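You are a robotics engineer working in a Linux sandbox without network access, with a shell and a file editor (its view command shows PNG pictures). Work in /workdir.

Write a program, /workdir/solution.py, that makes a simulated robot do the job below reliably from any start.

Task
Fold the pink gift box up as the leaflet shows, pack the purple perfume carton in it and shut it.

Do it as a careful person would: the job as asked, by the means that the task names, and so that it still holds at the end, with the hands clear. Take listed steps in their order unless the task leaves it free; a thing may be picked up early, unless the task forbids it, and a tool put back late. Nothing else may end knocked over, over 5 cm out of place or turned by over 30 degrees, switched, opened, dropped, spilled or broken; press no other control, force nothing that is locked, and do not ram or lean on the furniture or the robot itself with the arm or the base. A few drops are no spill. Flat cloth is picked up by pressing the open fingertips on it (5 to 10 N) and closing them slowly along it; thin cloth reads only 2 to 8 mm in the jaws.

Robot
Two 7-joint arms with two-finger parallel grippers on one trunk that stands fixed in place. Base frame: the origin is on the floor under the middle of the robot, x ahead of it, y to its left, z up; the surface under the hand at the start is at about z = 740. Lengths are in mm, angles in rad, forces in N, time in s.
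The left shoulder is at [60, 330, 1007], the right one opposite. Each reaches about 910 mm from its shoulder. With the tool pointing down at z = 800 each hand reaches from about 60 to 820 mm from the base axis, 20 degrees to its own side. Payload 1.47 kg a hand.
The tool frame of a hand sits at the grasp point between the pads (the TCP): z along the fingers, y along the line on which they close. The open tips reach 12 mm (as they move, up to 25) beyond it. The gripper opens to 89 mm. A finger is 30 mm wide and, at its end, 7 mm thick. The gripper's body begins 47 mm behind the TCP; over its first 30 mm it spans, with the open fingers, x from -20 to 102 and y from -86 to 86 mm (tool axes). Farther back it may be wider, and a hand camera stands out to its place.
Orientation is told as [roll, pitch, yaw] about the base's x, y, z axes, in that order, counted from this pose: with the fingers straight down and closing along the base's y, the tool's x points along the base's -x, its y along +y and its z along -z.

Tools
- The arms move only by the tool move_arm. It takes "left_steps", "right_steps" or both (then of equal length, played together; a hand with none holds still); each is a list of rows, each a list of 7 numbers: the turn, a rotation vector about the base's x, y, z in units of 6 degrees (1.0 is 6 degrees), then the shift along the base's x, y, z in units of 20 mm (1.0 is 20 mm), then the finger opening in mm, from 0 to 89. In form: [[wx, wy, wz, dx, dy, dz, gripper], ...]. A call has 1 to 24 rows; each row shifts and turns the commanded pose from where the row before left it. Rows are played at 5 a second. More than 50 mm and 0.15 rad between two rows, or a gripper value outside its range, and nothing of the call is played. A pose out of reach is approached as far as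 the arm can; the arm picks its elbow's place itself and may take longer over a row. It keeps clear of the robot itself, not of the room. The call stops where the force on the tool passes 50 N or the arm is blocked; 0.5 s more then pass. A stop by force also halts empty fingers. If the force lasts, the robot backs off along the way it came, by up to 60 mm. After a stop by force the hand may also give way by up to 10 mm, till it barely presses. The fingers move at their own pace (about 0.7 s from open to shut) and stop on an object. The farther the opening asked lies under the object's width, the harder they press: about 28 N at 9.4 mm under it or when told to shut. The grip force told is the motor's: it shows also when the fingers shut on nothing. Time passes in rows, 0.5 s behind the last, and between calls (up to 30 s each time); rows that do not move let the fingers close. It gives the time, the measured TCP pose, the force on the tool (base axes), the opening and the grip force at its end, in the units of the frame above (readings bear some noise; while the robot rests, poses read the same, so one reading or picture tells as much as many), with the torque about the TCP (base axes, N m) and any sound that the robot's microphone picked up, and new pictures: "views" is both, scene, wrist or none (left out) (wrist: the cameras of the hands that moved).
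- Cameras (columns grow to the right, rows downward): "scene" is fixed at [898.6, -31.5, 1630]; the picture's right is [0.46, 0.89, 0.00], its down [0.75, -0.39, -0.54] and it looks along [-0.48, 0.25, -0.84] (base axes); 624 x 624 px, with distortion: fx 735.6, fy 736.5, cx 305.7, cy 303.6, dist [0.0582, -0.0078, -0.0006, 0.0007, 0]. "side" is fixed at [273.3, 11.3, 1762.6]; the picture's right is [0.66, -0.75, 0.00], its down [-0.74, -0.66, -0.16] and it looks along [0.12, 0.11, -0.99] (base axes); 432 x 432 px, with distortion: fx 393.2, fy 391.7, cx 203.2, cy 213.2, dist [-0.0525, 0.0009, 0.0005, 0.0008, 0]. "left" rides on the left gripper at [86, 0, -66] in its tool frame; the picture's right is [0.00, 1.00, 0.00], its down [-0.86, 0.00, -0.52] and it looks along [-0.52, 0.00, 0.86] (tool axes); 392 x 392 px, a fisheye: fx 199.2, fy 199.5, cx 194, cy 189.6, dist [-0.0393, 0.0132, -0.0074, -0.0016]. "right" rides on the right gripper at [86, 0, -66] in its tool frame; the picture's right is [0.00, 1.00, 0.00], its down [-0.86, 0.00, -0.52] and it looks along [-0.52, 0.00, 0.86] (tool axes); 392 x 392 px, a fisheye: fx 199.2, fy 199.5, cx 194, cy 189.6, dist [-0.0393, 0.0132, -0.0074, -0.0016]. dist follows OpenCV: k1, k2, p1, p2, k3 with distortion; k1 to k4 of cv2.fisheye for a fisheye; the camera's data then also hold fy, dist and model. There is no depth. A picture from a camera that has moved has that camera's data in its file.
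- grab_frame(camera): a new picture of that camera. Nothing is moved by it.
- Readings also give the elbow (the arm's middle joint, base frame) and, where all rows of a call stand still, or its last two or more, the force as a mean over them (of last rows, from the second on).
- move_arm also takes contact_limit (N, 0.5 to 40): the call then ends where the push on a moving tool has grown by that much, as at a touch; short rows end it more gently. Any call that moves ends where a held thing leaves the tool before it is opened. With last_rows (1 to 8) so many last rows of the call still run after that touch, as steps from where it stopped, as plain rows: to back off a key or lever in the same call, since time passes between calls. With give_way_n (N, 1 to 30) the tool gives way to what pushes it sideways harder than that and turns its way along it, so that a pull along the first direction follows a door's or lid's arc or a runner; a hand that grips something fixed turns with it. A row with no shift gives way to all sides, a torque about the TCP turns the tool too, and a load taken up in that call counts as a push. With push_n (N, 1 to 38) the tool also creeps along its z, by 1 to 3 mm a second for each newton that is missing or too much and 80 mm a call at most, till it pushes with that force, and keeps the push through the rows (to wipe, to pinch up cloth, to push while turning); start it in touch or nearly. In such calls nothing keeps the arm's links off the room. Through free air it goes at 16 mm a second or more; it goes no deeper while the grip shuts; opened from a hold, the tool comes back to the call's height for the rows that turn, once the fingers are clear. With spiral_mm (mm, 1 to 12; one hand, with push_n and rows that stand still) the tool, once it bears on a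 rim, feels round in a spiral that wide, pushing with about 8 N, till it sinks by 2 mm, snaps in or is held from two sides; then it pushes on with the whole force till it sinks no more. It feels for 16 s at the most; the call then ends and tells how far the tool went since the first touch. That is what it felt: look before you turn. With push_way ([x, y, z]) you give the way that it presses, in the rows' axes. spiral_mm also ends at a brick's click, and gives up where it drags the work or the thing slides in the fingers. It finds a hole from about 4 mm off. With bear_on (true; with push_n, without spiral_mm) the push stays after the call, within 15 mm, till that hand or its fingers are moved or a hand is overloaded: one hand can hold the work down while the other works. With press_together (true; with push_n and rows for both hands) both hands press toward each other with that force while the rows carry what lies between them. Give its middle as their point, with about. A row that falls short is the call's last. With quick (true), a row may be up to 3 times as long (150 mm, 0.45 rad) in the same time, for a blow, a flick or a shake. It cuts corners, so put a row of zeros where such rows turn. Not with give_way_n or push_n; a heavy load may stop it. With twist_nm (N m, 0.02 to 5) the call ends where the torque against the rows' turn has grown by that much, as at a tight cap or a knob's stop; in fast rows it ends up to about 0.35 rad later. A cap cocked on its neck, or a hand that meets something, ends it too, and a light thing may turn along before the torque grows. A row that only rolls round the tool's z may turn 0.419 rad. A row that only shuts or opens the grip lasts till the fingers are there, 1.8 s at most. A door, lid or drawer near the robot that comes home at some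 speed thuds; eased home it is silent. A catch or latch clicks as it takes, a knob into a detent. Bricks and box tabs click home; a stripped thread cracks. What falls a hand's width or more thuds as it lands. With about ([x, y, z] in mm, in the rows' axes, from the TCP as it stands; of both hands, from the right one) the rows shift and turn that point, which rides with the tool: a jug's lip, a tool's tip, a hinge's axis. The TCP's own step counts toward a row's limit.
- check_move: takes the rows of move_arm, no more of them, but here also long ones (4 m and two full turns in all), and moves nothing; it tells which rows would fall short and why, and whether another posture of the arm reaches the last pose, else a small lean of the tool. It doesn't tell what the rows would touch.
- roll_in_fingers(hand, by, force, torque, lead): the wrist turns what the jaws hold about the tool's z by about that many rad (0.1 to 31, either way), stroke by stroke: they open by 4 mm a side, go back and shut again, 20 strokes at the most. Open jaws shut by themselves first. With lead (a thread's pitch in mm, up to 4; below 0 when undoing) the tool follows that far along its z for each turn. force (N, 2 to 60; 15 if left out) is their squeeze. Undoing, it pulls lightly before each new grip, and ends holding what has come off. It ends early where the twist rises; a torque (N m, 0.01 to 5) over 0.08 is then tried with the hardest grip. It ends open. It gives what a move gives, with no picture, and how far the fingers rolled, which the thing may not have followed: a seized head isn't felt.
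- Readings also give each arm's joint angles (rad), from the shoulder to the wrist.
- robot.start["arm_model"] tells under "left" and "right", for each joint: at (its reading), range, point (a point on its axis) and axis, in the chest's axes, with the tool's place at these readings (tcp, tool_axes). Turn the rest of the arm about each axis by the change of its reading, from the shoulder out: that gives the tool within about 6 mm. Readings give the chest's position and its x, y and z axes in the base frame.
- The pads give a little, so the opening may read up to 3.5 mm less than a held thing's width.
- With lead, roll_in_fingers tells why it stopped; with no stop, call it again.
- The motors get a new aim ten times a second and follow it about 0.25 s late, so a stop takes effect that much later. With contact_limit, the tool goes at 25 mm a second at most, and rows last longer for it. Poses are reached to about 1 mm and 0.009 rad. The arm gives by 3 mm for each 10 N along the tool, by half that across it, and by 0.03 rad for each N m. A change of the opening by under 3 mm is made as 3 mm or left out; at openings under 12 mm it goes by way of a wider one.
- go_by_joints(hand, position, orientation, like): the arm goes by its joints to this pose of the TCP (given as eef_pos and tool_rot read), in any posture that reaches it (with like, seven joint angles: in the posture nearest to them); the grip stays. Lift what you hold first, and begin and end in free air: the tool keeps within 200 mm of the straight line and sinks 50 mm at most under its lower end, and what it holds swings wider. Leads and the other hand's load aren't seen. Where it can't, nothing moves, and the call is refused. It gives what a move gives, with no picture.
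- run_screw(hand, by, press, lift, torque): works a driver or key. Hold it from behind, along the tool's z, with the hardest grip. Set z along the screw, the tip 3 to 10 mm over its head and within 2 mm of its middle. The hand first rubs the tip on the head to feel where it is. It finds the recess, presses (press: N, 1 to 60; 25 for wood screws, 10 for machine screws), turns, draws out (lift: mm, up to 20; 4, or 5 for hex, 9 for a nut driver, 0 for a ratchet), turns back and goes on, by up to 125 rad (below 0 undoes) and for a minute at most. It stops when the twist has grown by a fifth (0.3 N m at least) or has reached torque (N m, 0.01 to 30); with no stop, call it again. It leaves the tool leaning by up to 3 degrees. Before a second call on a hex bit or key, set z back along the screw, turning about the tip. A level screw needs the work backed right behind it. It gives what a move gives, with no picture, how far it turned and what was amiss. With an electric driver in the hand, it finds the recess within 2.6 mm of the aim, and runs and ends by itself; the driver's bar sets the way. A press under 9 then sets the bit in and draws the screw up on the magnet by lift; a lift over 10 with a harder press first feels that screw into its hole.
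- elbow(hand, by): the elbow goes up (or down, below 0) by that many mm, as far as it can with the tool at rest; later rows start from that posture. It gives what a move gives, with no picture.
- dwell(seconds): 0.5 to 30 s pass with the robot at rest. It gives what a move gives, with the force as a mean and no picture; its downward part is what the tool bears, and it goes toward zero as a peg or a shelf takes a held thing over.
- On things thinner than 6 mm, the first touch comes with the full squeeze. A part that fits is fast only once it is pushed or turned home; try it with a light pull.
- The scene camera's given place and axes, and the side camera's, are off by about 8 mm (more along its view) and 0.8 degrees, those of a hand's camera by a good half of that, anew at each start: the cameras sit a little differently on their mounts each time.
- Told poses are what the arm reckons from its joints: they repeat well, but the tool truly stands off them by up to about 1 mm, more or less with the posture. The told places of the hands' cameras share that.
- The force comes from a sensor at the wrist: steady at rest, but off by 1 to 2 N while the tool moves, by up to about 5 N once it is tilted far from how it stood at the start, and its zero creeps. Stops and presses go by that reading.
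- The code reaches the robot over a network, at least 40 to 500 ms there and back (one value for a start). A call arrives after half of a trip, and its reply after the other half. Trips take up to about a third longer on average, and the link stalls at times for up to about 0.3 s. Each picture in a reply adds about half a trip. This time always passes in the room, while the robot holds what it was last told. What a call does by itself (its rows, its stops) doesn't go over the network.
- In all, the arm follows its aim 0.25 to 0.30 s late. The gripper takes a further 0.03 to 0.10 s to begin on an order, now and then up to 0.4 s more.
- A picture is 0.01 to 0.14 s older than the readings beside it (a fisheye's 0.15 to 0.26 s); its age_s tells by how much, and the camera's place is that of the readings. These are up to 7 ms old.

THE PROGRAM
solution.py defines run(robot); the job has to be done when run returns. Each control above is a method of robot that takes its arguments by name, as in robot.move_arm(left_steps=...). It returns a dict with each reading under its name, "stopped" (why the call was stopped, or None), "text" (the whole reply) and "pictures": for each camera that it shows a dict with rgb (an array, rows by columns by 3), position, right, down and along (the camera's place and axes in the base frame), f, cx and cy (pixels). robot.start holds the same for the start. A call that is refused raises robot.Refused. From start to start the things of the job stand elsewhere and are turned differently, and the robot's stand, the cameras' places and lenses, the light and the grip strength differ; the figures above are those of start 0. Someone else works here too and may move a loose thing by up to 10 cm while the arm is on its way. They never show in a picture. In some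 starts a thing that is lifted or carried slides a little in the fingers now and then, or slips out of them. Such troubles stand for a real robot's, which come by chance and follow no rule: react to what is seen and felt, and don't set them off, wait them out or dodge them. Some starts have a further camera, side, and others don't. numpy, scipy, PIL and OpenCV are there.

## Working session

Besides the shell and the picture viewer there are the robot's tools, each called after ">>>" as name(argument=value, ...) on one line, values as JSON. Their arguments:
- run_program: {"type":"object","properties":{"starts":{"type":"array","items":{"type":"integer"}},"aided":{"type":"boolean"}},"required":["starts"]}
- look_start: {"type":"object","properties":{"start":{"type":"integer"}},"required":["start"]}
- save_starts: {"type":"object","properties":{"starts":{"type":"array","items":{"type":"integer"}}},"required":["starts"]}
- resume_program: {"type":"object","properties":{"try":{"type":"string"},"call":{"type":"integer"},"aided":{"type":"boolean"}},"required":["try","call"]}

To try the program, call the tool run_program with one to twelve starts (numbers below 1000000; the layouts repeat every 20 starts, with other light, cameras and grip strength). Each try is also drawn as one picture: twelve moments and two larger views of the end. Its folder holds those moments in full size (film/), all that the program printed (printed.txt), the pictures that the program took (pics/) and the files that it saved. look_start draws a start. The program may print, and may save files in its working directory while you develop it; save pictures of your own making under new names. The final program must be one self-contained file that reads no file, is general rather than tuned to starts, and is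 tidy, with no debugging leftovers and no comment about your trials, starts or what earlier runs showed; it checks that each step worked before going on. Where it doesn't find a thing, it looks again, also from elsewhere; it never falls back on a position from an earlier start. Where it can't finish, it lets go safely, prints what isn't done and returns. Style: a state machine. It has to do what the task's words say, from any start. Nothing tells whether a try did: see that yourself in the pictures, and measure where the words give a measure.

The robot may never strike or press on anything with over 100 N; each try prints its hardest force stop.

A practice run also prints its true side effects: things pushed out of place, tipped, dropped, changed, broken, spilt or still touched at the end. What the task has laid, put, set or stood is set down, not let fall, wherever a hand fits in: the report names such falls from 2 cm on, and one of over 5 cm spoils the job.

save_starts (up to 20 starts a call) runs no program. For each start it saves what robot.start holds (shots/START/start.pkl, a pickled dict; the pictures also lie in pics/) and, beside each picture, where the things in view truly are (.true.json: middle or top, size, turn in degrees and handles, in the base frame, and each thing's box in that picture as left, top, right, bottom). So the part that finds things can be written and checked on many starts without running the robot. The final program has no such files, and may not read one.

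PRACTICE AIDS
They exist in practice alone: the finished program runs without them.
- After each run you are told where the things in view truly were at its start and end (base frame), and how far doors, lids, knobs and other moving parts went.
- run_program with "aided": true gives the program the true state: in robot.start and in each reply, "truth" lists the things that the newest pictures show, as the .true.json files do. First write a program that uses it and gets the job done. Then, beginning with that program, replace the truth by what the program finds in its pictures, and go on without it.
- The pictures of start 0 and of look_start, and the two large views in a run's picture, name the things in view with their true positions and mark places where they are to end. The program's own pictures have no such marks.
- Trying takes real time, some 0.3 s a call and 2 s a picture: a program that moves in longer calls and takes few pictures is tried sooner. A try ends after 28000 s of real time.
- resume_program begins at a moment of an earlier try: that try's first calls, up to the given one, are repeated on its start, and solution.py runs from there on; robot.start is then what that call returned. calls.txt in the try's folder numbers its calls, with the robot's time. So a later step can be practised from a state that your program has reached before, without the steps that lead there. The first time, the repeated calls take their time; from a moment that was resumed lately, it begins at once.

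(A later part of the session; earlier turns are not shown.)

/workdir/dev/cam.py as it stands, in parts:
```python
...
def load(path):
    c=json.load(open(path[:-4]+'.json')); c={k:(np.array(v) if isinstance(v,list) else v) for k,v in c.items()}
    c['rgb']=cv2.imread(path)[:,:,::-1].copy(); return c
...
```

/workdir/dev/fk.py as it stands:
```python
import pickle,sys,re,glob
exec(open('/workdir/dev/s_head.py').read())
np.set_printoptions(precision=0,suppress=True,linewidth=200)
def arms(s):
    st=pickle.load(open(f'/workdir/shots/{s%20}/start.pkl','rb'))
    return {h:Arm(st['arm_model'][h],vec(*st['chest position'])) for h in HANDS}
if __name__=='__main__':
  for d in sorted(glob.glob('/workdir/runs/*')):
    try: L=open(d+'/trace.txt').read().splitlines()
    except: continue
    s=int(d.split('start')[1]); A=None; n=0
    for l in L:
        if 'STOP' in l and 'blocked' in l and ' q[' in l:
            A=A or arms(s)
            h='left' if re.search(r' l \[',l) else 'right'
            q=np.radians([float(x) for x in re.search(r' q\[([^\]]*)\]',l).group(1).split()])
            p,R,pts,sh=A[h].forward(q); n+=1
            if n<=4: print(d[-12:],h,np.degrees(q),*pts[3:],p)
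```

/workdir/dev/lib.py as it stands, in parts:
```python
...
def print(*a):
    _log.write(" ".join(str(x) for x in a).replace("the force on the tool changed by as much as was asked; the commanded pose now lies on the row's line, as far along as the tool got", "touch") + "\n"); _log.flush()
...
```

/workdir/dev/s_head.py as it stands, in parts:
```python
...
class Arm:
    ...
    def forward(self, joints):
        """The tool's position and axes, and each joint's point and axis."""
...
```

View /workdir/dev/m.png

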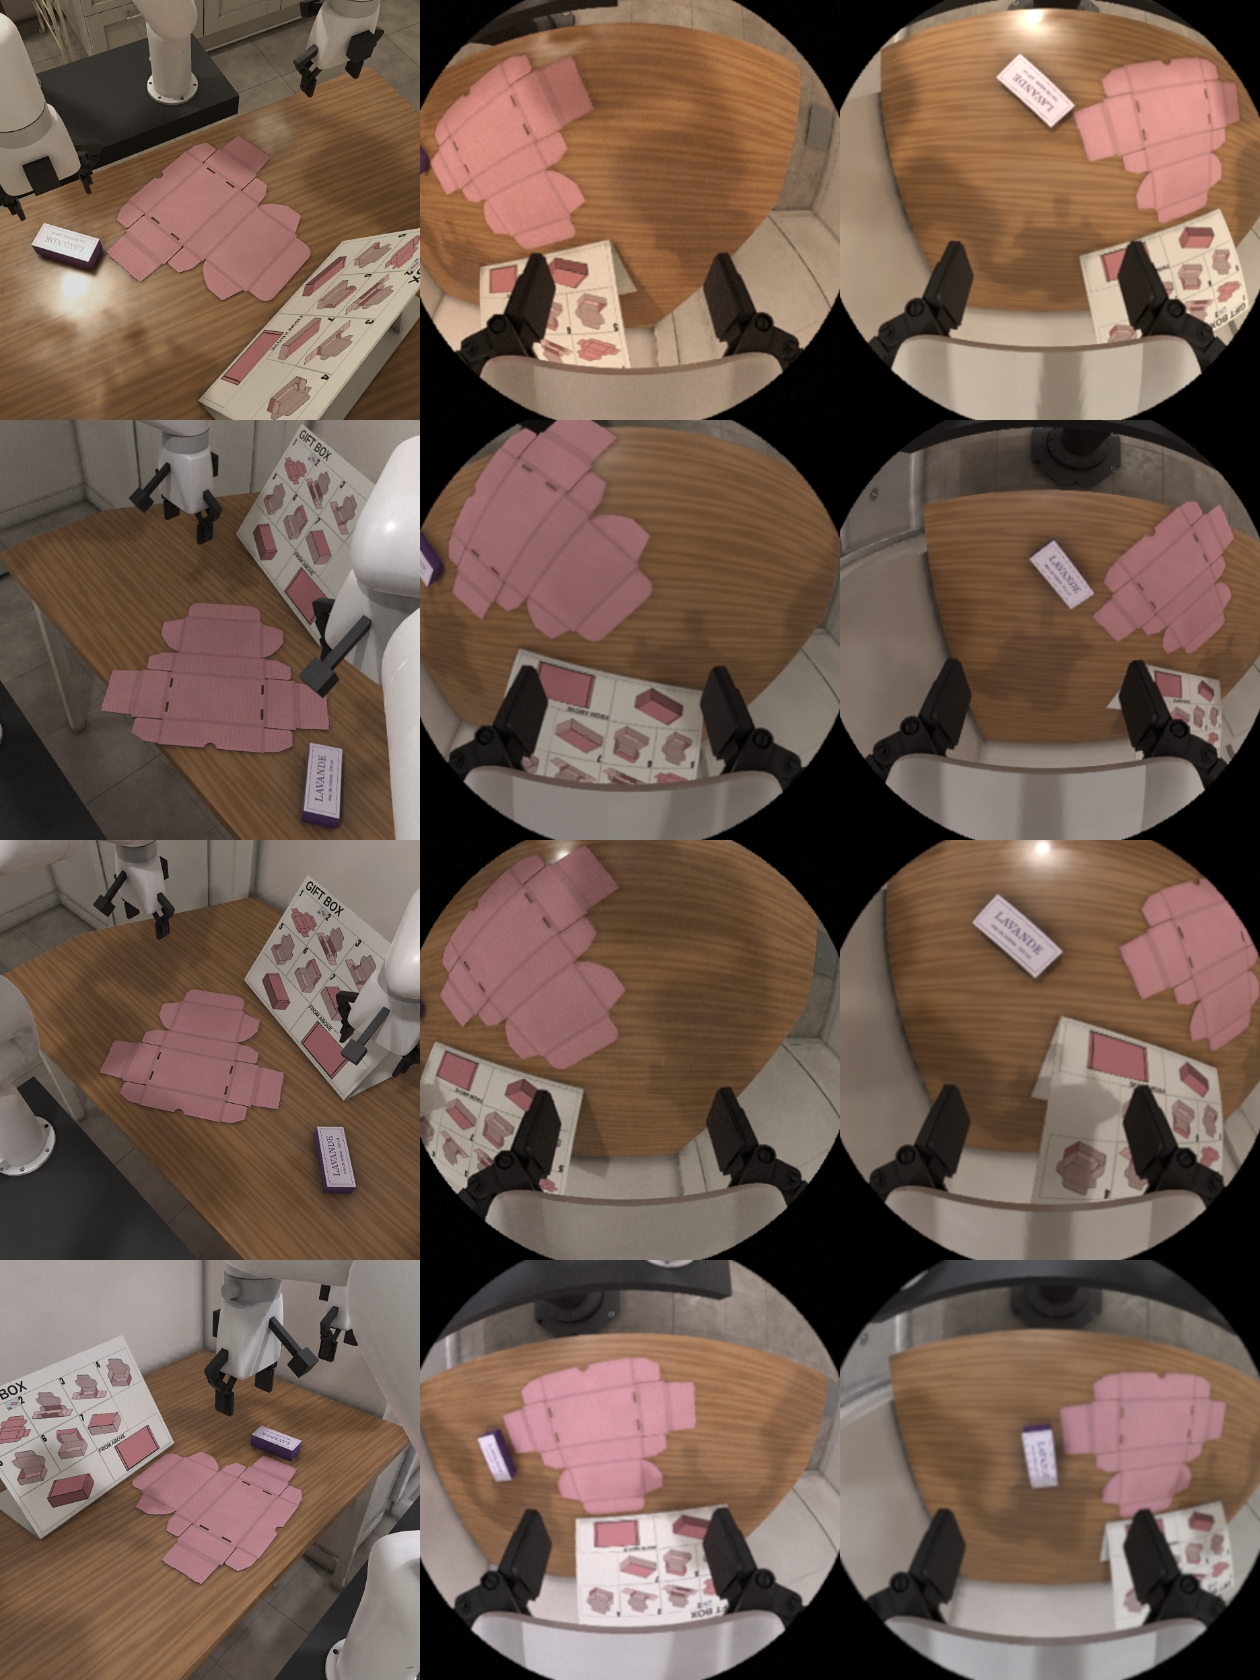

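```bash
cd /workdir; for s in 1 3 4 9; do echo "#### $s"; awk '/== fold the right ears/{f=1} /== fold the left ears/{f=0} f' runs/065_start$s/trace.txt | grep ' r \[' | cut -c1-120; done; python3 - <<'E'
import pickle,numpy as np
st=pickle.load(open('/workdir/shots/0/start.pkl','rb')); print(np.degrees(st['arm_model']['right']['range']).round().tolist())
E
```

```text
#### 1
c240 426.9 travel/roll r [184.7 -61.9 225.8] F[0.6 0.6 0. ] w0.0 q[ 17  -6  13 122  17  58 164] | o [-13.7  -3.2   3. ] 
c241 429.0 travel/glide r [189.5 108.3  87. ] F[ 0.9  0.1 -0.2] w0.0 q[  6  47  10  75  34  73 170] | o [-13.7  -3.1   3
c242 431.3 <module>/fold_ears r [79.1 98.  16.1] F[0.9 0.3 0. ] w0.0 q[ 20  57   5  69  41  65 172] | o [-13.6  -3.1   3
c243 436.5 <module>/fold_ears r [62.4 32.9 17.1] F[ 0.5 -0.6  0.5] w0.0 q[ 24  34  18 113  77  10 143] | o [-13.6  -3.1 
c244 439.1 <module>/fold_ears r [162.2  23.7  73.5] F[ 0.4  0.2 -0.1] w0.0 q[  4  23  16 122  74  42 136] | o [-13.6  -3
c245 440.2 travel/glide r [ 190.7 -108.5   86.4] F[ 0.7 -0.1  0. ] w0.0 q[ 17  -6  23 152  62  16 161] | o [-13.6  -3.1 
c246 443.2 <module>/fold_ears r [ 81.5 -97.9  14.9] F[0.7 0.1 0.1] w0.0 q[ 39  20  15 133  78   1 153] | o [-13.5  -3.1 
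c247 447.6 <module>/fold_ears r [ 61.3 -31.6  18.3] F[0.7 0.8 0.4] w0.0 q[ 29  29   9 117  61  30 159] | o [-13.5  -3.1 
c248 449.5 <module>/fold_ears r [163.  -23.8  73.4] F[ 1.1  0.3 -0.2] w0.0 q[ 20  14   6 130  63  35 151] | o [-13.5  -3
c253 460.3 travel/glide r [187.3 -62.1 225.7] F[ 0.4 -0.1 -0.1] w0.0 q[ 22  -6   7 123  17  57 111] | o [-192.6  -39.3  
#### 3
c235 414.0 travel/roll r [186.4 -63.7 225.4] F[ 0.3  0.3 -0.4] w0.0 q[ 19  -6  11 123  17  57 164] | o [-13.3  -3.7   2.
c236 416.0 travel/glide r [188.9 109.3  86.3] F[ 0.5  0.4 -0.4] w0.0 q[  5  48  12  74  32  73 171] | o [-13.2  -3.7   2
c237 419.1 <module>/fold_ears r [81.2 97.8 14.7] F[ 0.7  0.5 -0.5] w0.0 q[ 20  58   5  68  41  66 172] | o [-13.2  -3.7 
c238 423.5 <module>/fold_ears r [60.3 32.1 18.1] F[ 0.8 -0.6 -0.4] w0.0 q[ 25  34  17 112  76  10 145] | o [-13.2  -3.7 
c239 425.5 <module>/fold_ears r [164.1  23.2  74.4] F[ 0.5  0.4 -0.4] w0.0 q[  4  23  16 122  74  42 136] | o [-13.2  -3
c240 426.7 travel/glide r [ 190.  -107.1   85.6] F[ 0.8  0.3 -0.8] w0.0 q[ 17  -5  23 151  62  16 162] | o [-13.2  -3.7 
c241 429.0 <module>/fold_ears r [ 80.5 -98.9  15.8] F[ 0.3  0.3 -0.2] w0.0 q[ 44  20  10 133  78   3 154] | o [-13.1  -3
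c242 433.4 <module>/fold_ears r [ 61.5 -31.5  18.7] F[ 0.6  1.3 -0.8] w0.0 q[ 34  29   4 116  63  31 158] | o [-13.1  -3
c243 435.3 <module>/fold_ears r [163.  -24.   73.3] F[ 0.5  0.3 -0.4] w0.0 q[ 25  14   1 129  64  36 150] | o [-13.1  -3
c249 446.9 travel/glide r [187.1 -62.5 225.4] F[ 0.4  0.4 -0.5] w0.0 q[ 28  -6   2 123  16  56 112] | o [-193.3  -41.3  
#### 4
c215 372.4 travel/roll r [187.4 -58.9 224.7] F[-0.1  0.3 -0.3] w0.0 q[ 14  -7  15 123  17  56 163] | o [-13.4  -3.1   3.
c216 374.5 travel/glide r [188.5 109.8  87.4] F[-1.1 -0.1  0.1] w0.0 q[  6  47  10  76  34  73 171] | o [-13.4  -3.1   3
c217 377.6 <module>/fold_ears r [81.1 98.3 14.4] F[-1.   0.1  0.5] w0.0 q[ 19  56   6  71  40  64 172] | o [-13.3  -3.  
c218 382.0 <module>/fold_ears r [60.6 30.8 18.7] F[-0.4  0.9 -0.3] w0.0 q[ 23  34  20 114  77   8 144] | o [-13.3  -3.  
c219 383.9 <module>/fold_ears r [163.7  23.6  73.2] F[-1.1  1.7 -0.3] w0.0 q[  2  23  18 122  73  41 136] | o [-13.3  -3
c220 385.2 travel/glide r [ 191.1 -107.6   85.4] F[-0.1  1.6  0. ] w0.0 q[ 15  -6  26 152  63  15 162] | o [-13.3  -2.9 
c221 387.4 <module>/fold_ears r [ 80.1 -98.2  15.4] F[-0.4  1.1 -0.4] w0.0 q[ 47  20   7 133  82   3 152] | o [-13.3  -2
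c222 391.9 <module>/fold_ears r [ 61.  -30.4  19.4] F[-0.8  1.7 -0.1] w0.0 q[ 37  28   1 117  67  32 156] | o [-13.3  -2
c223 394.6 <module>/fold_ears r [163.  -23.8  73.2] F[-0.7  1.1 -0.1] w0.0 q[ 30  13  -3 130  65  35 150] | o [-13.3  -2
c229 406.8 travel/glide r [187.4 -58.  224.9] F[ 0.   0.1 -0.3] w0.0 q[ 32  -6  -2 123  15  57 112] | o [-192.4  -39.3  
#### 9
c215 447.2 travel/roll r [186.6 -59.9 224.1] F[-0.5 -0.1  0.4] w0.0 q[ 18  -6  11 122  17  57 164] | o [-11.7  -4.1   2.
c216 449.5 travel/glide r [189.6 109.1  86.4] F[-0.1 -1.   1.1] w0.0 q[  5  47  12  76  32  72 171] | o [-11.6  -4.2   2
c217 452.7 <module>/fold_ears r [80.2 98.3 15.6] F[-0.1 -1.2  1.7] w0.0 q[ 21  56   3  70  43  65 172] | o [-11.6  -4.1 
c218 457.4 <module>/fold_ears r [61.  32.2 18. ] F[-0.8 -2.2  0.5] w0.0 q[ 27  34  16 113  78  10 144] | o [-11.6  -4.  
c219 459.4 <module>/fold_ears r [164.1  22.5  73.9] F[-1.  -1.5  1.1] w0.0 q[  6  23  14 122  75  42 136] | o [-11.6  -4
c220 460.9 travel/glide r [ 189.9 -107.3   86. ] F[-0.9 -1.   0.7] w0.0 q[ 19  -5  21 152  61  15 164] | o [-11.5  -4.1 
c221 463.3 <module>/fold_ears r [ 80.9 -97.6  15.8] F[-0.5 -1.   0.7] w0.0 q[ 37  21  17 133  81   0 152] | o [-11.5  -4
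c222 468.0 <module>/fold_ears r [ 61.6 -31.7  18.2] F[-0.9 -0.3  1. ] w0.0 q[ 28  29  10 117  61  28 160] | o [-11.5  -4
c223 470.0 <module>/fold_ears r [163.5 -24.7  73.2] F[-0.9 -1.2  1. ] w0.0 q[ 19  13   8 131  63  33 151] | o [-11.5  -4
c229 482.9 travel/glide r [188.  -59.9 225. ] F[-0.4 -0.7  0.3] w0.0 q[ 21  -6   8 122  16  57 112] | o [-192.6  -42.5  
[[-175.0, 175.0], [-116.0, 118.0], [-175.0, 175.0], [-3.0, 181.0], [-175.0, 175.0], [-95.0, 178.0], [-175.0, 175.0]]
```

```bash
cd /workdir; cat > dev/walls.py <<'E'
import pickle,numpy as np,cv2
tiles=[]
for s in range(20):
    st=pickle.load(open(f'/workdir/shots/{s}/start.pkl','rb')); p=st['pictures']['right']
    xs=np.arange(1000,150,-3.0); ys=np.arange(-100,-850,-3.0)
    P=np.stack([*np.meshgrid(xs,ys,indexing='ij'),np.full((len(xs),len(ys)),740.)],-1)
    L=(P-p['position'])@np.array([p['right'],p['down'],p['along']]).T
    r=np.hypot(L[...,0],L[...,1]); th=np.arctan2(r,L[...,2]); d=th*np.polyval([*p['dist'][::-1],1],th**2)
    u=(L[...,0]/r*d*p['f']+p['cx']).astype(np.float32); v=(L[...,1]/r*d*p['fy']+p['cy']).astype(np.float32)
    im=cv2.remap(p['rgb'],u,v,cv2.INTER_LINEAR)[...,::-1].copy()
    for y in range(-200,-850,-100):
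        c=int((-100-y)/3); cv2.line(im,(c,0),(c,300),(255,255,0),1); cv2.putText(im,str(-y//100),(c+2,12),0,0.4,(0,0,255))
    cv2.putText(im,str(s),(2,30),0,0.7,(0,255,0),2); tiles.append(im)
cv2.imwrite('/workdir/dev/m.png',np.vstack([np.hstack(tiles[i:i+5]) for i in range(0,20,5)]))
E
python3 dev/walls.py
```

```text
(no output)
```

View /workdir/dev/m.png

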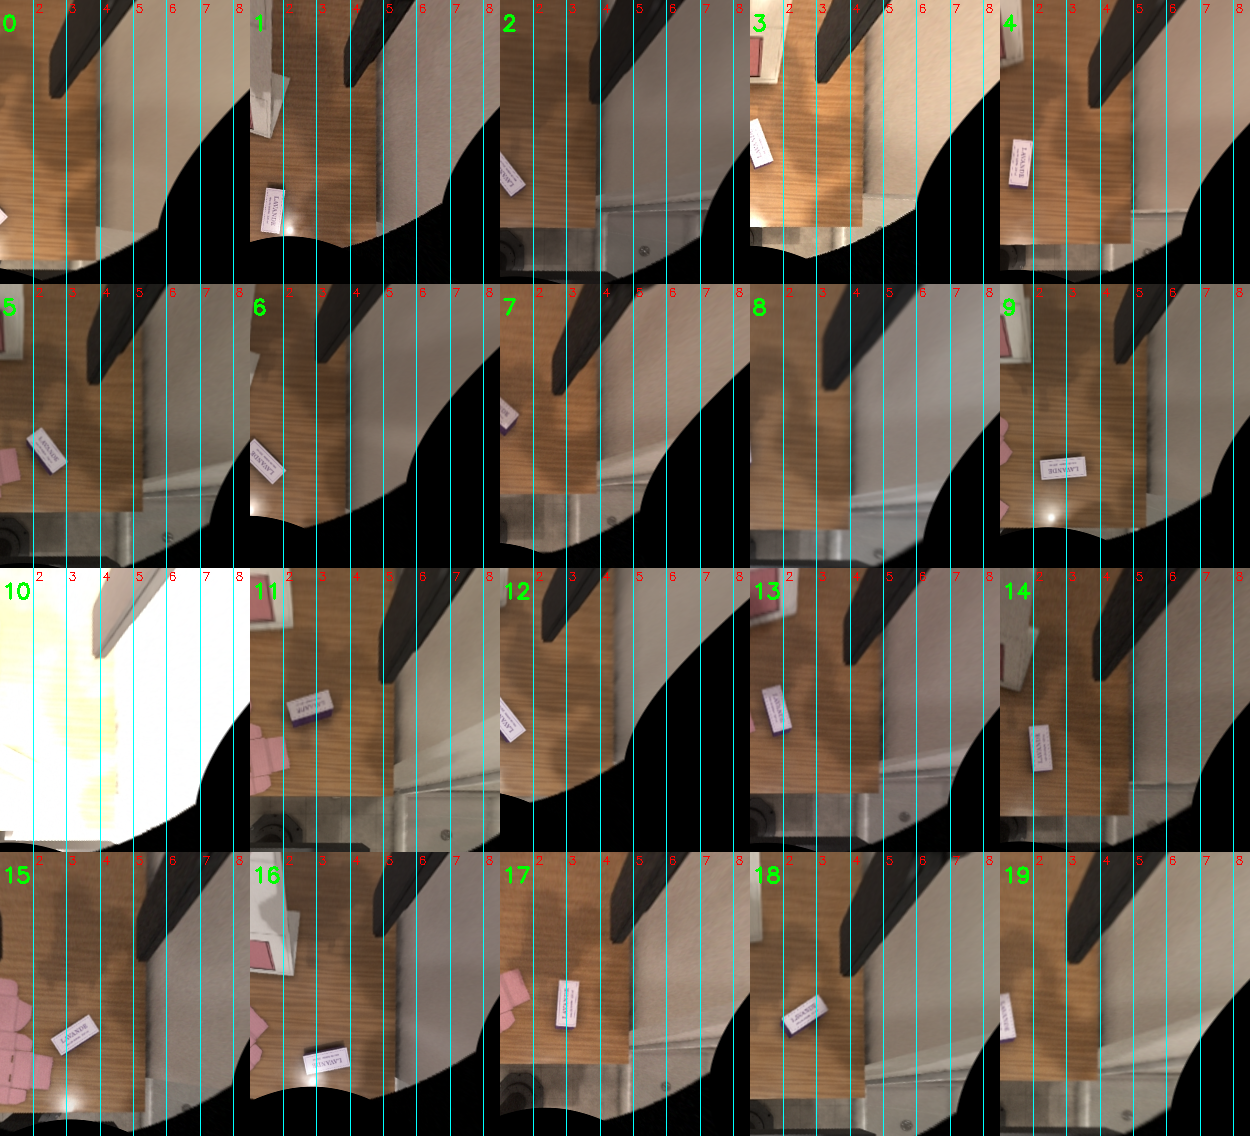

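```bash
cd /workdir
cat > dev/elb.py <<'E'
import sys,re
sys.path.insert(0,'/workdir/dev')
from fk import *
def housing(A,q):
    p,R,pts,sh=A.forward(q)
    lat=sh[3]*np.sign(-(A.forward(np.array([0,0,0,1.5,0,1,0.]))[3][3][1]))
    f=sh[4]*np.sign(sh[4]@(pts[4]-pts[3])); base=pts[4]-f*342.5
    P=[pts[3]+lat*65, (pts[3]+base)/2+f*60+lat*60, base+f*120+lat*35, base+f*200, pts[4], pts[4]+sh[5]*50, pts[4]-sh[5]*50]
    return np.array(P),pts
if __name__=='__main__':
  lim=float(sys.argv[2]) if len(sys.argv)>2 else -350
  for d in sorted(glob.glob('/workdir/runs/'+sys.argv[1])):
    print(d); A=arms(int(d.split('start')[1]))['right']
    for l in open(d+'/trace.txt'):
        if l.startswith('# =='): state=l[5:28].strip()
        if ' r [' in l and l[0]=='c':
            q=np.radians([float(x) for x in re.search(r' q\[([^\]]*)\]',l).group(1).split()])
            P,pts=housing(A,q); ok=P[:,0]+35>240
            if ok.any():
                i=np.flatnonzero(ok)[P[ok,1].argmin()]
                if P[i,1]-48<lim: print(state,l.split(' r [')[0].split()[0],l.split()[2],np.degrees(q),'elbow',pts[3][:2],'k',i,P[i,0].round(),(P[i,1]-48).round(),'STOP' if 'STOP' in l else '')
E
python3 dev/elb.py 065_start4 -345;  python3 dev/elb.py 065_start2 -365 | head -12; python3 dev/elb.py 064_start7 -365
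```

```text
/workdir/runs/065_start4
find the things c0 real c3 travel/glide [  87.  -10.  -54.  123.    5.   55. -134.] elbow [ 101. -353.] k 2 240.0 -353.0 
find the things c0 real c8 travel/glide [ 23.  -2.  -4. 116.   0.  66. 112.] elbow [ 100. -317.] k 2 245.0 -352.0 
find the things c0 real c9 travel/roll [ 23.  -2.  -4. 116.   0.  66.  19.] elbow [ 100. -317.] k 2 245.0 -352.0 
clear the carton away c c58 travel/glide [ 28.   6.  -7. 124.   1.  50.  26.] elbow [ 136. -297.] k 1 224.0 -376.0 
clear the carton away c c61 clear_carton/pick_carton [ 28.  15.  -6. 128.   2.  37.  27.] elbow [ 174. -276.] k 1 259.0 -354.0 
clear the carton away c c62 clear_carton/pick_carton [ 27.  19.  -6. 128.   4.  33.  26.] elbow [ 191. -269.] k 0 215.0 -378.0 
clear the carton away c c63 clear_carton/pick_carton [ 28.  18.  -6. 129.   3.  34.  27.] elbow [ 186. -269.] k 0 211.0 -377.0 
clear the carton away c c64 clear_carton/pick_carton [ 28.  18.  -6. 129.   3.  34.  27.] elbow [ 186. -269.] k 0 211.0 -377.0 
clear the carton away c c65 pick_carton/carry_carton [ 27.  17.  -6. 128.   3.  35.  26.] elbow [ 183. -273.] k 0 207.0 -382.0 
clear the carton away c c66 clear_carton/carry_carton [ 21.  12.  -9. 135.   3.  33.  17.] elbow [ 167. -298.] k 1 244.0 -391.0 
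clear the carton away c c67 clear_carton/set_carton_down [ 21.  14.  -8. 135.   4.  32.  17.] elbow [ 176. -293.] k 1 252.0 -386.0 STOP
clear the carton away c c68 clear_carton/set_carton_down [ 21.  14.  -8. 135.   4.  32.  17.] elbow [ 176. -293.] k 1 252.0 -386.0 
clear the carton away c c69 clear_carton/withdraw [ 21.  -2.  -9. 129.   0.  53.  20.] elbow [ 102. -323.] k 2 248.0 -375.0 
clear the carton away c c79 travel/glide [ 26.  -6.  -7. 127.  -1.  59. -71.] elbow [  82. -326.] k 2 228.0 -361.0 
crease the back wall c8 c89 travel/roll [ 17.  -6.   2. 127.   1.  59.  90.] elbow [  80. -322.] k 2 226.0 -357.0 
raise the lid c108 real c123 raise_lid/withdraw [ 28.   5.   6. 138.  79.  32.   1.] elbow [ 126. -289.] k 1 215.0 -349.0 
raise the lid c108 real c124 withdraw/arrive [ 28.   5.   6. 138.  79.  32.   1.] elbow [ 126. -289.] k 1 215.0 -349.0 
fold the right ears c20 c216 travel/glide [  6.  47.  10.  76.  34.  73. 171.] elbow [ 307. -295.] k 0 322.0 -406.0 
fold the right ears c20 c219 <module>/fold_ears [  2.  23.  18. 122.  73.  41. 136.] elbow [ 220. -308.] k 0 240.0 -417.0 
fold the right ears c20 c223 <module>/fold_ears [ 30.  13.  -3. 130.  65.  35. 150.] elbow [ 163. -274.] k 1 250.0 -345.0 
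fold the left side c257 c258 travel/glide [ 28.  17.   7. 114.  26.  41. 103.] elbow [ 177. -261.] k 0 214.0 -362.0 
fold the left side c257 c315 withdraw/arrive [ 31.  16.   4. 116.  28.  40. 102.] elbow [ 170. -259.] k 0 208.0 -361.0 
fold the right side c33 c342 travel/glide [ 32.  17.  -3. 119.  12.  41.  17.] elbow [ 177. -260.] k 0 208.0 -365.0 
fold the right side c33 c343 fold_side/peel [ 29.  25.   1. 120.  13.  32.  16.] elbow [ 209. -246.] k 0 242.0 -350.0 
fold the right side c33 c344 fold_side/peel [ 29.  26.   1. 120.  13.  31.  16.] elbow [ 213. -244.] k 0 246.0 -348.0 
fold the right side c33 c346 fold_side/peel [ 30.  26.   1. 119.  12.  32.  18.] elbow [ 212. -241.] k 0 245.0 -345.0 
fold the right side c33 c347 fold_side/peel [ 31.  25.   0. 118.  12.  34.  19.] elbow [ 207. -242.] k 0 240.0 -345.0 
fold the right side c33 c348 fold_side/peel [ 32.  23.   0. 117.  11.  37.  21.] elbow [ 198. -244.] k 0 232.0 -347.0 
fold the right side c33 c350 <module>/fold_side [ 28.  20.   0. 120.  12.  37.  16.] elbow [ 192. -260.] k 0 223.0 -365.0 
fold the right side c33 c357 travel/glide [ 24.  -1.  -7. 141.  72.  34. -41.] elbow [ 105. -317.] k 2 246.0 -358.0 
fold the right side c33 c358 fold_side/raise_side [ 26.  14.  -3. 137.  95.  31. -62.] elbow [ 171. -279.] k 1 252.0 -358.0 
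fold the right side c33 c359 fold_side/raise_side [ 29.  19.  -1. 133. 101.  28. -64.] elbow [ 187. -260.] k 0 218.0 -366.0 
fold the right side c33 c360 fold_side/raise_side [ 32.  16.   1. 133.  97.  23. -56.] elbow [ 171. -260.] k 0 206.0 -362.0 
fold the right side c33 c361 fold_side/raise_side [ 30.  17.   0. 133.  98.  25. -59.] elbow [ 178. -262.] k 0 210.0 -366.0 
fold the right side c33 c371 travel/glide [  33.   11.   -6.  116.    1.   53. -157.] elbow [ 153. -276.] k 1 244.0 -345.0 
fold the right side c33 c372 fold_side/roll_in [  31.   20.   -1.  118.   15.   38. -164.] elbow [ 189. -254.] k 0 221.0 -358.0 
fold the right side c33 c378 fold_side/roll_in [  16.   25.   19.  118.   29.   29. -175.] elbow [ 218. -267.] k 0 253.0 -369.0 
fold the right side c33 c379 fold_side/roll_in [  14.   27.   24.  115.   23.   28. -169.] elbow [ 225. -267.] k 0 263.0 -367.0 
fold the right wing c40 c409 travel/glide [ 8. 33. -7. 96. 62. 83. 72.] elbow [ 262. -308.] k 0 265.0 -421.0 
fold the right wing c40 c410 <module>/fold_wing [16. 40. -1. 94. 69. 71. 73.] elbow [ 280. -268.] k 0 297.0 -379.0 
fold the right wing c40 c413 <module>/fold_wing [ 12.  30.   1. 110.  76.  61.  46.] elbow [ 248. -289.] k 0 262.0 -400.0 
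fold the right wing c40 c414 <module>/fold_wing [  7.  17.  -2. 118.  70.  68.  49.] elbow [ 195. -315.] k 1 270.0 -417.0 
pack the carton c462 re c467 travel/glide [ 28.  -6.  -9. 127.  -1.  59. -70.] elbow [  82. -327.] k 2 229.0 -362.0 
pack the carton c462 re c470 travel/roll [ 23.  -6.  -4. 127.   0.  59.  19.] elbow [  81. -325.] k 2 228.0 -360.0 
pack the carton c462 re c471 travel/glide [ 19.   1.  -7. 130.   0.  49.  19.] elbow [ 116. -317.] k 2 262.0 -370.0 
pack the carton c462 re c474 pack_carton/pick_carton [ 19.  10.  -6. 134.   2.  35.  17.] elbow [ 158. -302.] k 1 237.0 -394.0 
pack the carton c462 re c475 pack_carton/pick_carton [ 18.  15.  -6. 135.   3.  30.  16.] elbow [ 182. -296.] k 1 257.0 -390.0 
pack the carton c462 re c476 pack_carton/pick_carton [ 18.  14.  -6. 135.   3.  32.  16.] elbow [ 177. -298.] k 1 253.0 -392.0 
pack the carton c462 re c477 pack_carton/pick_carton [ 18.  14.  -6. 135.   3.  32.  17.] elbow [ 177. -298.] k 1 253.0 -392.0 
pack the carton c462 re c478 pick_carton/carry_carton [ 18.  12.  -6. 135.   2.  33.  17.] elbow [ 168. -301.] k 1 245.0 -394.0 
pack the carton c462 re c479 pack_carton/carry_carton [ 18.  19.  14. 126.  -8.  37. -57.] elbow [ 193. -274.] k 0 226.0 -377.0 
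shut the lid c494 real c495 travel/glide [ 21.  -1.  -1. 148.  86.  50. 128.] elbow [ 105. -314.] k 2 239.0 -350.0 
shut the lid c494 real c501 <module>/shut_lid [ 22.  -6.  -7. 147.  78.  52. 135.] elbow [  82. -328.] k 2 222.0 -374.0 
shut the lid c494 real c503 travel/roll [ 22.  -6.  -7. 147.  78.  52. -21.] elbow [  82. -328.] k 2 222.0 -374.0 
shut the lid c494 real c504 travel/glide [ 19.  33.  -3.  96.  55.  63. -22.] elbow [ 253. -266.] k 0 272.0 -377.0 
shut the lid c494 real c513 <module>/shut_lid [ 18.  33.  -3.  96.  56.  62. -23.] elbow [ 254. -270.] k 0 272.0 -380.0 
/workdir/runs/065_start2
clear the carton away c c64 clear_carton/pick_carton [ 30.  17.  -1. 129.   1.  33. -10.] elbow [ 178. -262.] k 0 209.0 -367.0 
clear the carton away c c65 clear_carton/pick_carton [ 29.  17.  -1. 129.   1.  33. -11.] elbow [ 179. -264.] k 0 210.0 -370.0 
clear the carton away c c66 pick_carton/carry_carton [ 29.  16.  -1. 129.   1.  35. -11.] elbow [ 175. -267.] k 0 206.0 -372.0 
clear the carton away c c67 clear_carton/carry_carton [ 17.   8.  -7. 140.   2.  31. -30.] elbow [ 150. -309.] k 1 224.0 -405.0 
clear the carton away c c68 clear_carton/set_carton_down [ 17.  10.  -7. 140.   2.  30. -30.] elbow [ 159. -306.] k 1 233.0 -402.0 STOP
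clear the carton away c c69 clear_carton/set_carton_down [ 17.  10.  -7. 140.   2.  30. -30.] elbow [ 159. -306.] k 1 233.0 -402.0 
clear the carton away c c70 clear_carton/withdraw [ 16.  -6.  -7. 134.  -1.  52. -28.] elbow [  82. -330.] k 2 228.0 -390.0 
fold the right ears c20 c218 travel/glide [  6.  46.  10.  77.  34.  72. 170.] elbow [ 304. -295.] k 0 319.0 -406.0 
fold the right ears c20 c221 <module>/fold_ears [  4.  23.  15. 123.  74.  42. 135.] elbow [ 220. -305.] k 0 239.0 -414.0 
fold the right side c33 c344 travel/glide [ 31.  17.  -2. 118.  12.  41.  16.] elbow [ 177. -261.] k 0 209.0 -366.0 
fold the right side c33 c363 fold_side/raise_side [ 28.  19.  -1. 133. 100.  29. -64.] elbow [ 188. -262.] k 0 218.0 -368.0 
/workdir/runs/064_start7
clear the carton away c c56 clear_carton/carry_carton [ 16.  11.  -7. 136.   3.  33. -42.] elbow [ 165. -307.] k 1 239.0 -404.0 
clear the carton away c c57 clear_carton/set_carton_down [ 15.  13.  -7. 136.   3.  31. -42.] elbow [ 174. -306.] k 1 247.0 -405.0 STOP
clear the carton away c c58 clear_carton/set_carton_down [ 15.  13.  -7. 136.   3.  31. -42.] elbow [ 174. -306.] k 1 247.0 -405.0 
clear the carton away c c59 clear_carton/withdraw [ 16.  -3.  -7. 130.  -1.  53. -39.] elbow [  97. -326.] k 2 243.0 -386.0 
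fold the right ears c20 c215 travel/glide [  6.  48.  10.  73.  33.  74. 171.] elbow [ 310. -294.] k 0 324.0 -405.0 
fold the right ears c20 c218 <module>/fold_ears [  6.  24.  13. 121.  74.  43. 135.] elbow [ 224. -301.] k 0 244.0 -410.0 
fold the right side c32 c358 fold_side/raise_side [ 30.  18.  -1. 132.  97.  25. -58.] elbow [ 182. -261.] k 0 214.0 -365.0 
fold the right wing c40 c408 travel/glide [ 7. 34. -5. 94. 62. 82. 73.] elbow [ 266. -309.] k 0 270.0 -422.0 
fold the right wing c40 c409 <module>/fold_wing [14. 41.  0. 92. 67. 71. 74.] elbow [ 285. -274.] k 0 301.0 -385.0 
fold the right wing c40 c412 <module>/fold_wing [ 12.  32.   1. 107.  75.  62.  47.] elbow [ 255. -288.] k 0 270.0 -399.0 
fold the right wing c40 c413 <module>/fold_wing [  8.  19.  -2. 116.  70.  69.  50.] elbow [ 204. -312.] k 0 211.0 -424.0 
pack the carton c460 re c464 travel/glide [ 21.   0. -13. 131.   0.  49. -40.] elbow [ 112. -323.] k 2 257.0 -386.0 
pack the carton c460 re c467 pack_carton/pick_carton [ 20.  10. -12. 136.   4.  35. -43.] elbow [ 159. -306.] k 1 233.0 -405.0 
pack the carton c460 re c468 pack_carton/pick_carton [ 20.  14. -11. 136.   5.  30. -43.] elbow [ 177. -298.] k 1 250.0 -396.0 
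pack the carton c460 re c469 pack_carton/pick_carton [ 19.  13. -11. 136.   5.  31. -44.] elbow [ 173. -302.] k 1 246.0 -401.0 
pack the carton c460 re c470 pack_carton/pick_carton [ 19.  13. -11. 136.   5.  31. -43.] elbow [ 173. -302.] k 1 246.0 -401.0 
pack the carton c460 re c471 pick_carton/carry_carton [ 20.  12. -11. 136.   4.  33. -43.] elbow [ 168. -301.] k 1 242.0 -399.0 
shut the lid c485 real c492 <module>/shut_lid [ 21.  -4.  -6. 145.  77.  53. 136.] elbow [  92. -324.] k 2 232.0 -370.0 
shut the lid c485 real c494 travel/roll [ 21.  -4.  -6. 145.  77.  53. -21.] elbow [  92. -324.] k 2 232.0 -370.0 
shut the lid c485 real c495 travel/glide [ 18.  35.  -3.  94.  55.  64. -21.] elbow [ 262. -267.] k 0 279.0 -378.0 
shut the lid c485 real c504 <module>/shut_lid [ 17.  35.  -2.  94.  55.  63. -22.] elbow [ 262. -270.] k 0 280.0 -381.0 
```

```bash
cd /workdir; ls -la runs/06[345]*/looks.pkl | awk '{print $5,$9}' | tr '\n' ' '; cat dev/ev.py dev/looks.py; python3 - <<'E'
import pickle,numpy as np,cv2
f=open('/workdir/runs/065_start10/looks.pkl','rb'); L=[]
try:
    while 1: L.append(pickle.load(f))
except EOFError: pass
st=pickle.load(open('/workdir/shots/10/start.pkl','rb'))
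r0=[cv2.resize(st['pictures'][k]['rgb'],(392,392)) for k in ('scene','side','left','right')]
r1=[cv2.resize(v['pic']['rgb'],(392,392)) for l in L[:2] for v in l['views']]
cv2.imwrite('/workdir/dev/m.png',np.vstack([np.hstack(r0),np.hstack(r1)])[...,::-1])
E
```

```text
19797524 runs/063_start0/looks.pkl 20728173 runs/063_start1/looks.pkl 25169498 runs/065_start0/looks.pkl 35894373 runs/065_start1/looks.pkl 13960937 runs/065_start10/looks.pkl 31702096 runs/065_start11/looks.pkl 34496640 runs/065_start13/looks.pkl 31236782 runs/065_start2/looks.pkl 35429260 runs/065_start3/looks.pkl 34495346 runs/065_start4/looks.pkl 34031166 runs/065_start5/looks.pkl 25634961 runs/065_start6/looks.pkl 25170567 runs/065_start8/looks.pkl 33099917 runs/065_start9/looks.pkl """offline helpers for the vision"""
import sys,os,glob,time; sys.path.insert(0,'/workdir/dev')
from looks import *
exec(open('/workdir/dev/s_head.py').read()+open('/workdir/dev/s_eyes.py').read())
_d=open('/workdir/dev/s_dev.py').read(); exec(_d[_d.index('NAME = {'):_d.index('class Spy')])
np.set_printoptions(precision=1,suppress=True,linewidth=180)
class R: pass
def mkview(raw,eyes):
    r=R(); r.position,r.axes,r.width=raw['position'],raw['axes'],raw['width']
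    v=View(raw['camera'],raw['pic'],r,eyes.mounts[raw['camera']]); v.rgb=raw['pic']['rgb']; return v
def overlay(v,box,folds,zoom=2,crop=None):
    im=np.clip(v.rgb*(170/np.percentile(v.rgb,90)),0,255); im[v.known<0.5]=im[v.known<0.5]*0.6+np.array([0,0,60])
    im=cv2.resize(im.astype(np.uint8),None,fx=zoom,fy=zoom,interpolation=cv2.INTER_CUBIC)
    sh=box_shape(box,folds); P=edge_points(v.faces(sh)); uv=v.project(P)
    d=v.depths(v.rays(uv),sh).min(0); vis=d>np.linalg.norm(P-v.position,axis=1)-4
    n,s,ac,pl,no=v.find_edges(sh,hanging_on({'base'}),4); e=((uv[s]*ac).sum(-1)-pl)/no
    col={i:((0,255,0) if abs(x)<2.5 else (255,0,0)) for i,x in zip(s,e)}
    for i in np.flatnonzero(vis): cv2.circle(im,tuple(int(x) for x in (uv[i]+.5)*zoom-.5),1,col.get(i,(255,255,0)),-1)
    if crop: x0,y0,w=crop; im=im[y0*zoom:(y0+w)*zoom,x0*zoom:(x0+w)*zoom]
    return im
def calibrated(L):
    eyes=Eyes(None,None); c=[l for l in L if l['kind']=='calibrate'][-1]; i=L.index(c) if False else [k for k,l in enumerate(L) if l is c][0]
    raws=c['views']+(L[i+1]['views'] if len(c['views'])==8 else [])
    rest=[mkview(r,eyes) for r in raws[-2:]]
    b=eyes.find_blank(rest,Place(490,100,-90)); views=[mkview(r,eyes) for r in raws]
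    b2=eyes.calibrate(views,b)
    return eyes,b,b2,views
import pickle, glob, numpy as np, cv2
def load(run):
    out=[]
    with open(f'/workdir/runs/{run}/looks.pkl','rb') as f:
        while True:
            try: out.append(pickle.load(f))
            except EOFError: break
    return out
def montage(ims,cols,name,scale=1):
    ims=[cv2.resize(i,None,fx=scale,fy=scale,interpolation=cv2.INTER_AREA if scale<1 else cv2.INTER_CUBIC) if scale!=1 else i for i in ims]
    ims+= [np.zeros_like(ims[0])]*(-len(ims)%cols)
    cv2.imwrite(name,np.vstack([np.hstack(ims[i:i+cols]) for i in range(0,len(ims),cols)])[...,::-1])
```

View /workdir/dev/m.png

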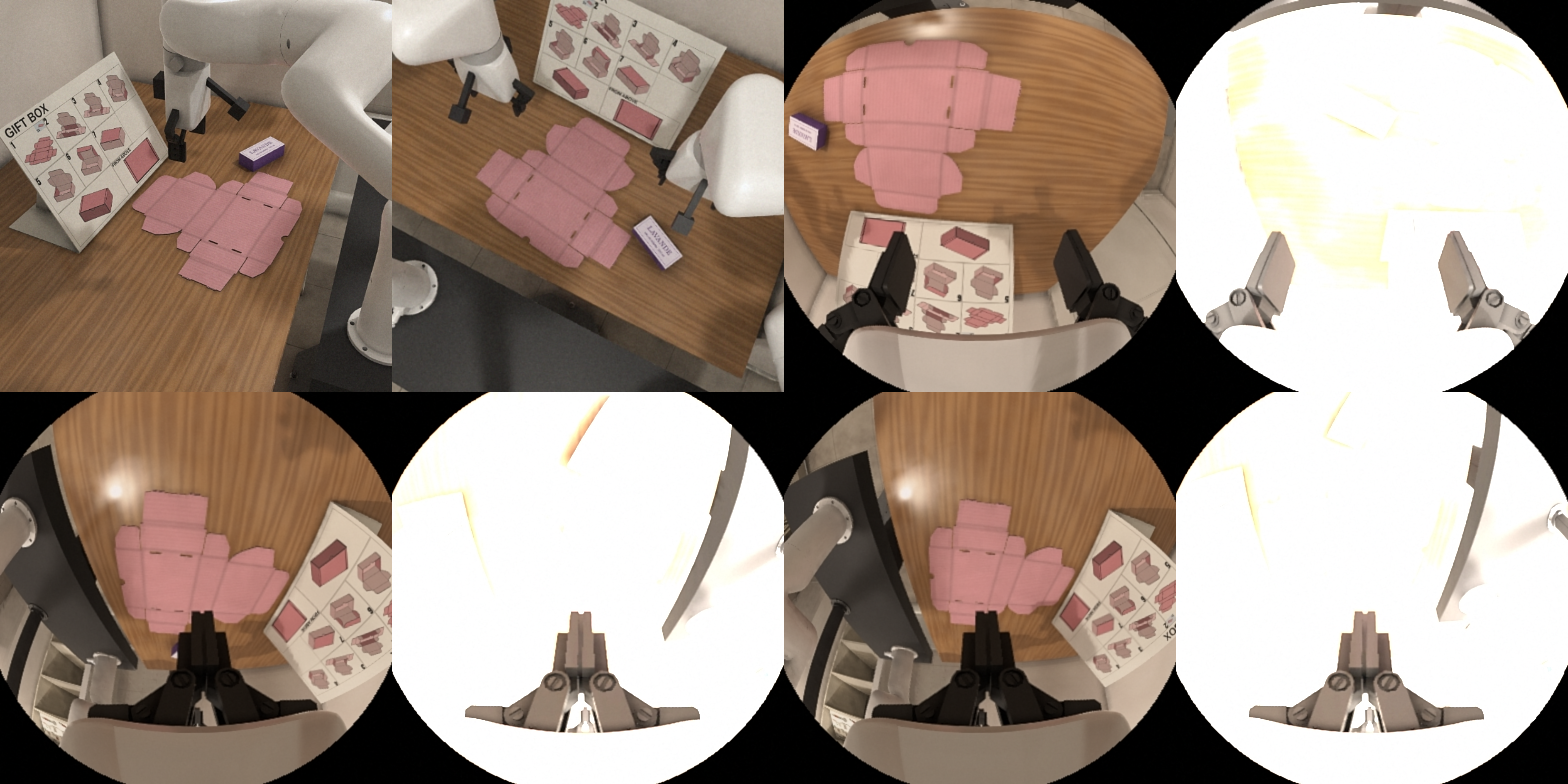

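>>> save_starts(starts=[30,50,70,23,43,63,20,22,24,25,26,27,28,29,31,32,33,34,36,37])

```text
shots/30: start.pkl, pics/000_scene.true.json, pics/000_right.true.json, pics/000_left.true.json, pics/000_side.true.json
shots/50: start.pkl, pics/000_scene.true.json, pics/000_right.true.json, pics/000_left.true.json, pics/000_side.true.json
shots/70: start.pkl, pics/000_scene.true.json, pics/000_right.true.json, pics/000_left.true.json, pics/000_side.true.json
shots/23: start.pkl, pics/000_scene.true.json, pics/000_right.true.json, pics/000_left.true.json, pics/000_side.true.json
shots/43: start.pkl, pics/000_scene.true.json, pics/000_right.true.json, pics/000_left.true.json, pics/000_side.true.json
shots/63: start.pkl, pics/000_scene.true.json, pics/000_right.true.json, pics/000_left.true.json, pics/000_side.true.json
shots/20: start.pkl, pics/000_scene.true.json, pics/000_right.true.json, pics/000_left.true.json, pics/000_side.true.json
shots/22: start.pkl, pics/000_scene.true.json, pics/000_right.true.json, pics/000_left.true.json, pics/000_side.true.json
shots/24: start.pkl, pics/000_scene.true.json, pics/000_right.true.json, pics/000_left.true.json, pics/000_side.true.json
shots/25: start.pkl, pics/000_scene.true.json, pics/000_right.true.json, pics/000_left.true.json, pics/000_side.true.json
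shots/26: start.pkl, pics/000_scene.true.json, pics/000_right.true.json, pics/000_left.true.json, pics/000_side.true.json
shots/27: start.pkl, pics/000_scene.true.json, pics/000_right.true.json, pics/000_left.true.json, pics/000_side.true.json
shots/28: start.pkl, pics/000_scene.true.json, pics/000_right.true.json, pics/000_left.true.json, pics/000_side.true.json
shots/29: start.pkl, pics/000_scene.true.json, pics/000_right.true.json, pics/000_left.true.json, pics/000_side.true.json
shots/31: start.pkl, pics/000_scene.true.json, pics/000_right.true.json, pics/000_left.true.json, pics/000_side.true.json
shots/32: start.pkl, pics/000_scene.true.json, pics/000_right.true.json, pics/000_left.true.json, pics/000_side.true.json
shots/33: start.pkl, pics/000_scene.true.json, pics/000_right.true.json, pics/000_left.true.json, pics/000_side.true.json
shots/34: start.pkl, pics/000_scene.true.json, pics/000_right.true.json, pics/000_left.true.json, pics/000_side.true.json
shots/36: start.pkl, pics/000_scene.true.json, pics/000_right.true.json, pics/000_left.true.json, pics/000_side.true.json
shots/37: start.pkl, pics/000_scene.true.json, pics/000_right.true.json, pics/000_left.true.json, pics/000_side.true.json
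```

```bash
cd /workdir; cat > dev/expo.py <<'E'
import pickle,numpy as np,glob,sys
out=[]
for s in sorted((int(d.split('/')[-1]) for d in glob.glob('/workdir/shots/*')),key=lambda s:(s%20,s)):
    st=pickle.load(open(f'/workdir/shots/{s}/start.pkl','rb')); t=f'{s}:'
    for k in ('scene','side','left','right'):
        if k not in st['pictures']: t+=' -'; continue
        im=st['pictures'][k]['rgb']; h=len(im); c=im[h//8:h*5//8,h//5:h*4//5]
        t+=f' {np.median(c[...,0]):.0f}'+(f'({(c[...,1]>250).mean():.2f})' if (c[...,1]>250).mean()>0.03 else '')
    out.append(t)
print(' | '.join(out))
E
python3 dev/expo.py
```

```text
0: 120 121 147 164 | 20: 106 96 120 127 | 1: 138 128 160 123 | 2: 101 122 115 111 | 22: 141 118 140 116 | 3: 157 182(0.05) 167 226(0.05) | 23: 124 111 132 102 | 43: 120 156 118 110 | 63: 110 143 168 155 | 4: 138 116 155 153 | 24: 167 157 209 171 | 5: 138 116 131 112 | 25: 111 113 134 123 | 6: 109 91 107 123 | 26: 113 117 120 109 | 7: 121 96 119 141 | 27: 105 105 142 119 | 8: 135 145 164 135 | 28: 107 136 143 139 | 9: 119 114 138 120 | 29: 146 136 170 171 | 10: 139 155 168 255(0.99) | 30: 107 125 112 118 | 50: 149 164 155 159 | 70: 146 145 174 163 | 11: 153 125 139 128 | 31: 133 106 139 134 | 12: 137 163 139 145 | 32: 128 124 143 90 | 13: 125 128 151 130 | 33: 141 161 173 179 | 14: 136 115 144 109 | 34: 122 149 122 144 | 15: 171 147 204 134 | 16: 134 145 166 129 | 36: 150 141 172 142 | 17: 155 134 123 150 | 37: 124 121 138 117 | 18: 170 136 144 140 | 19: 145 158 161 142
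```

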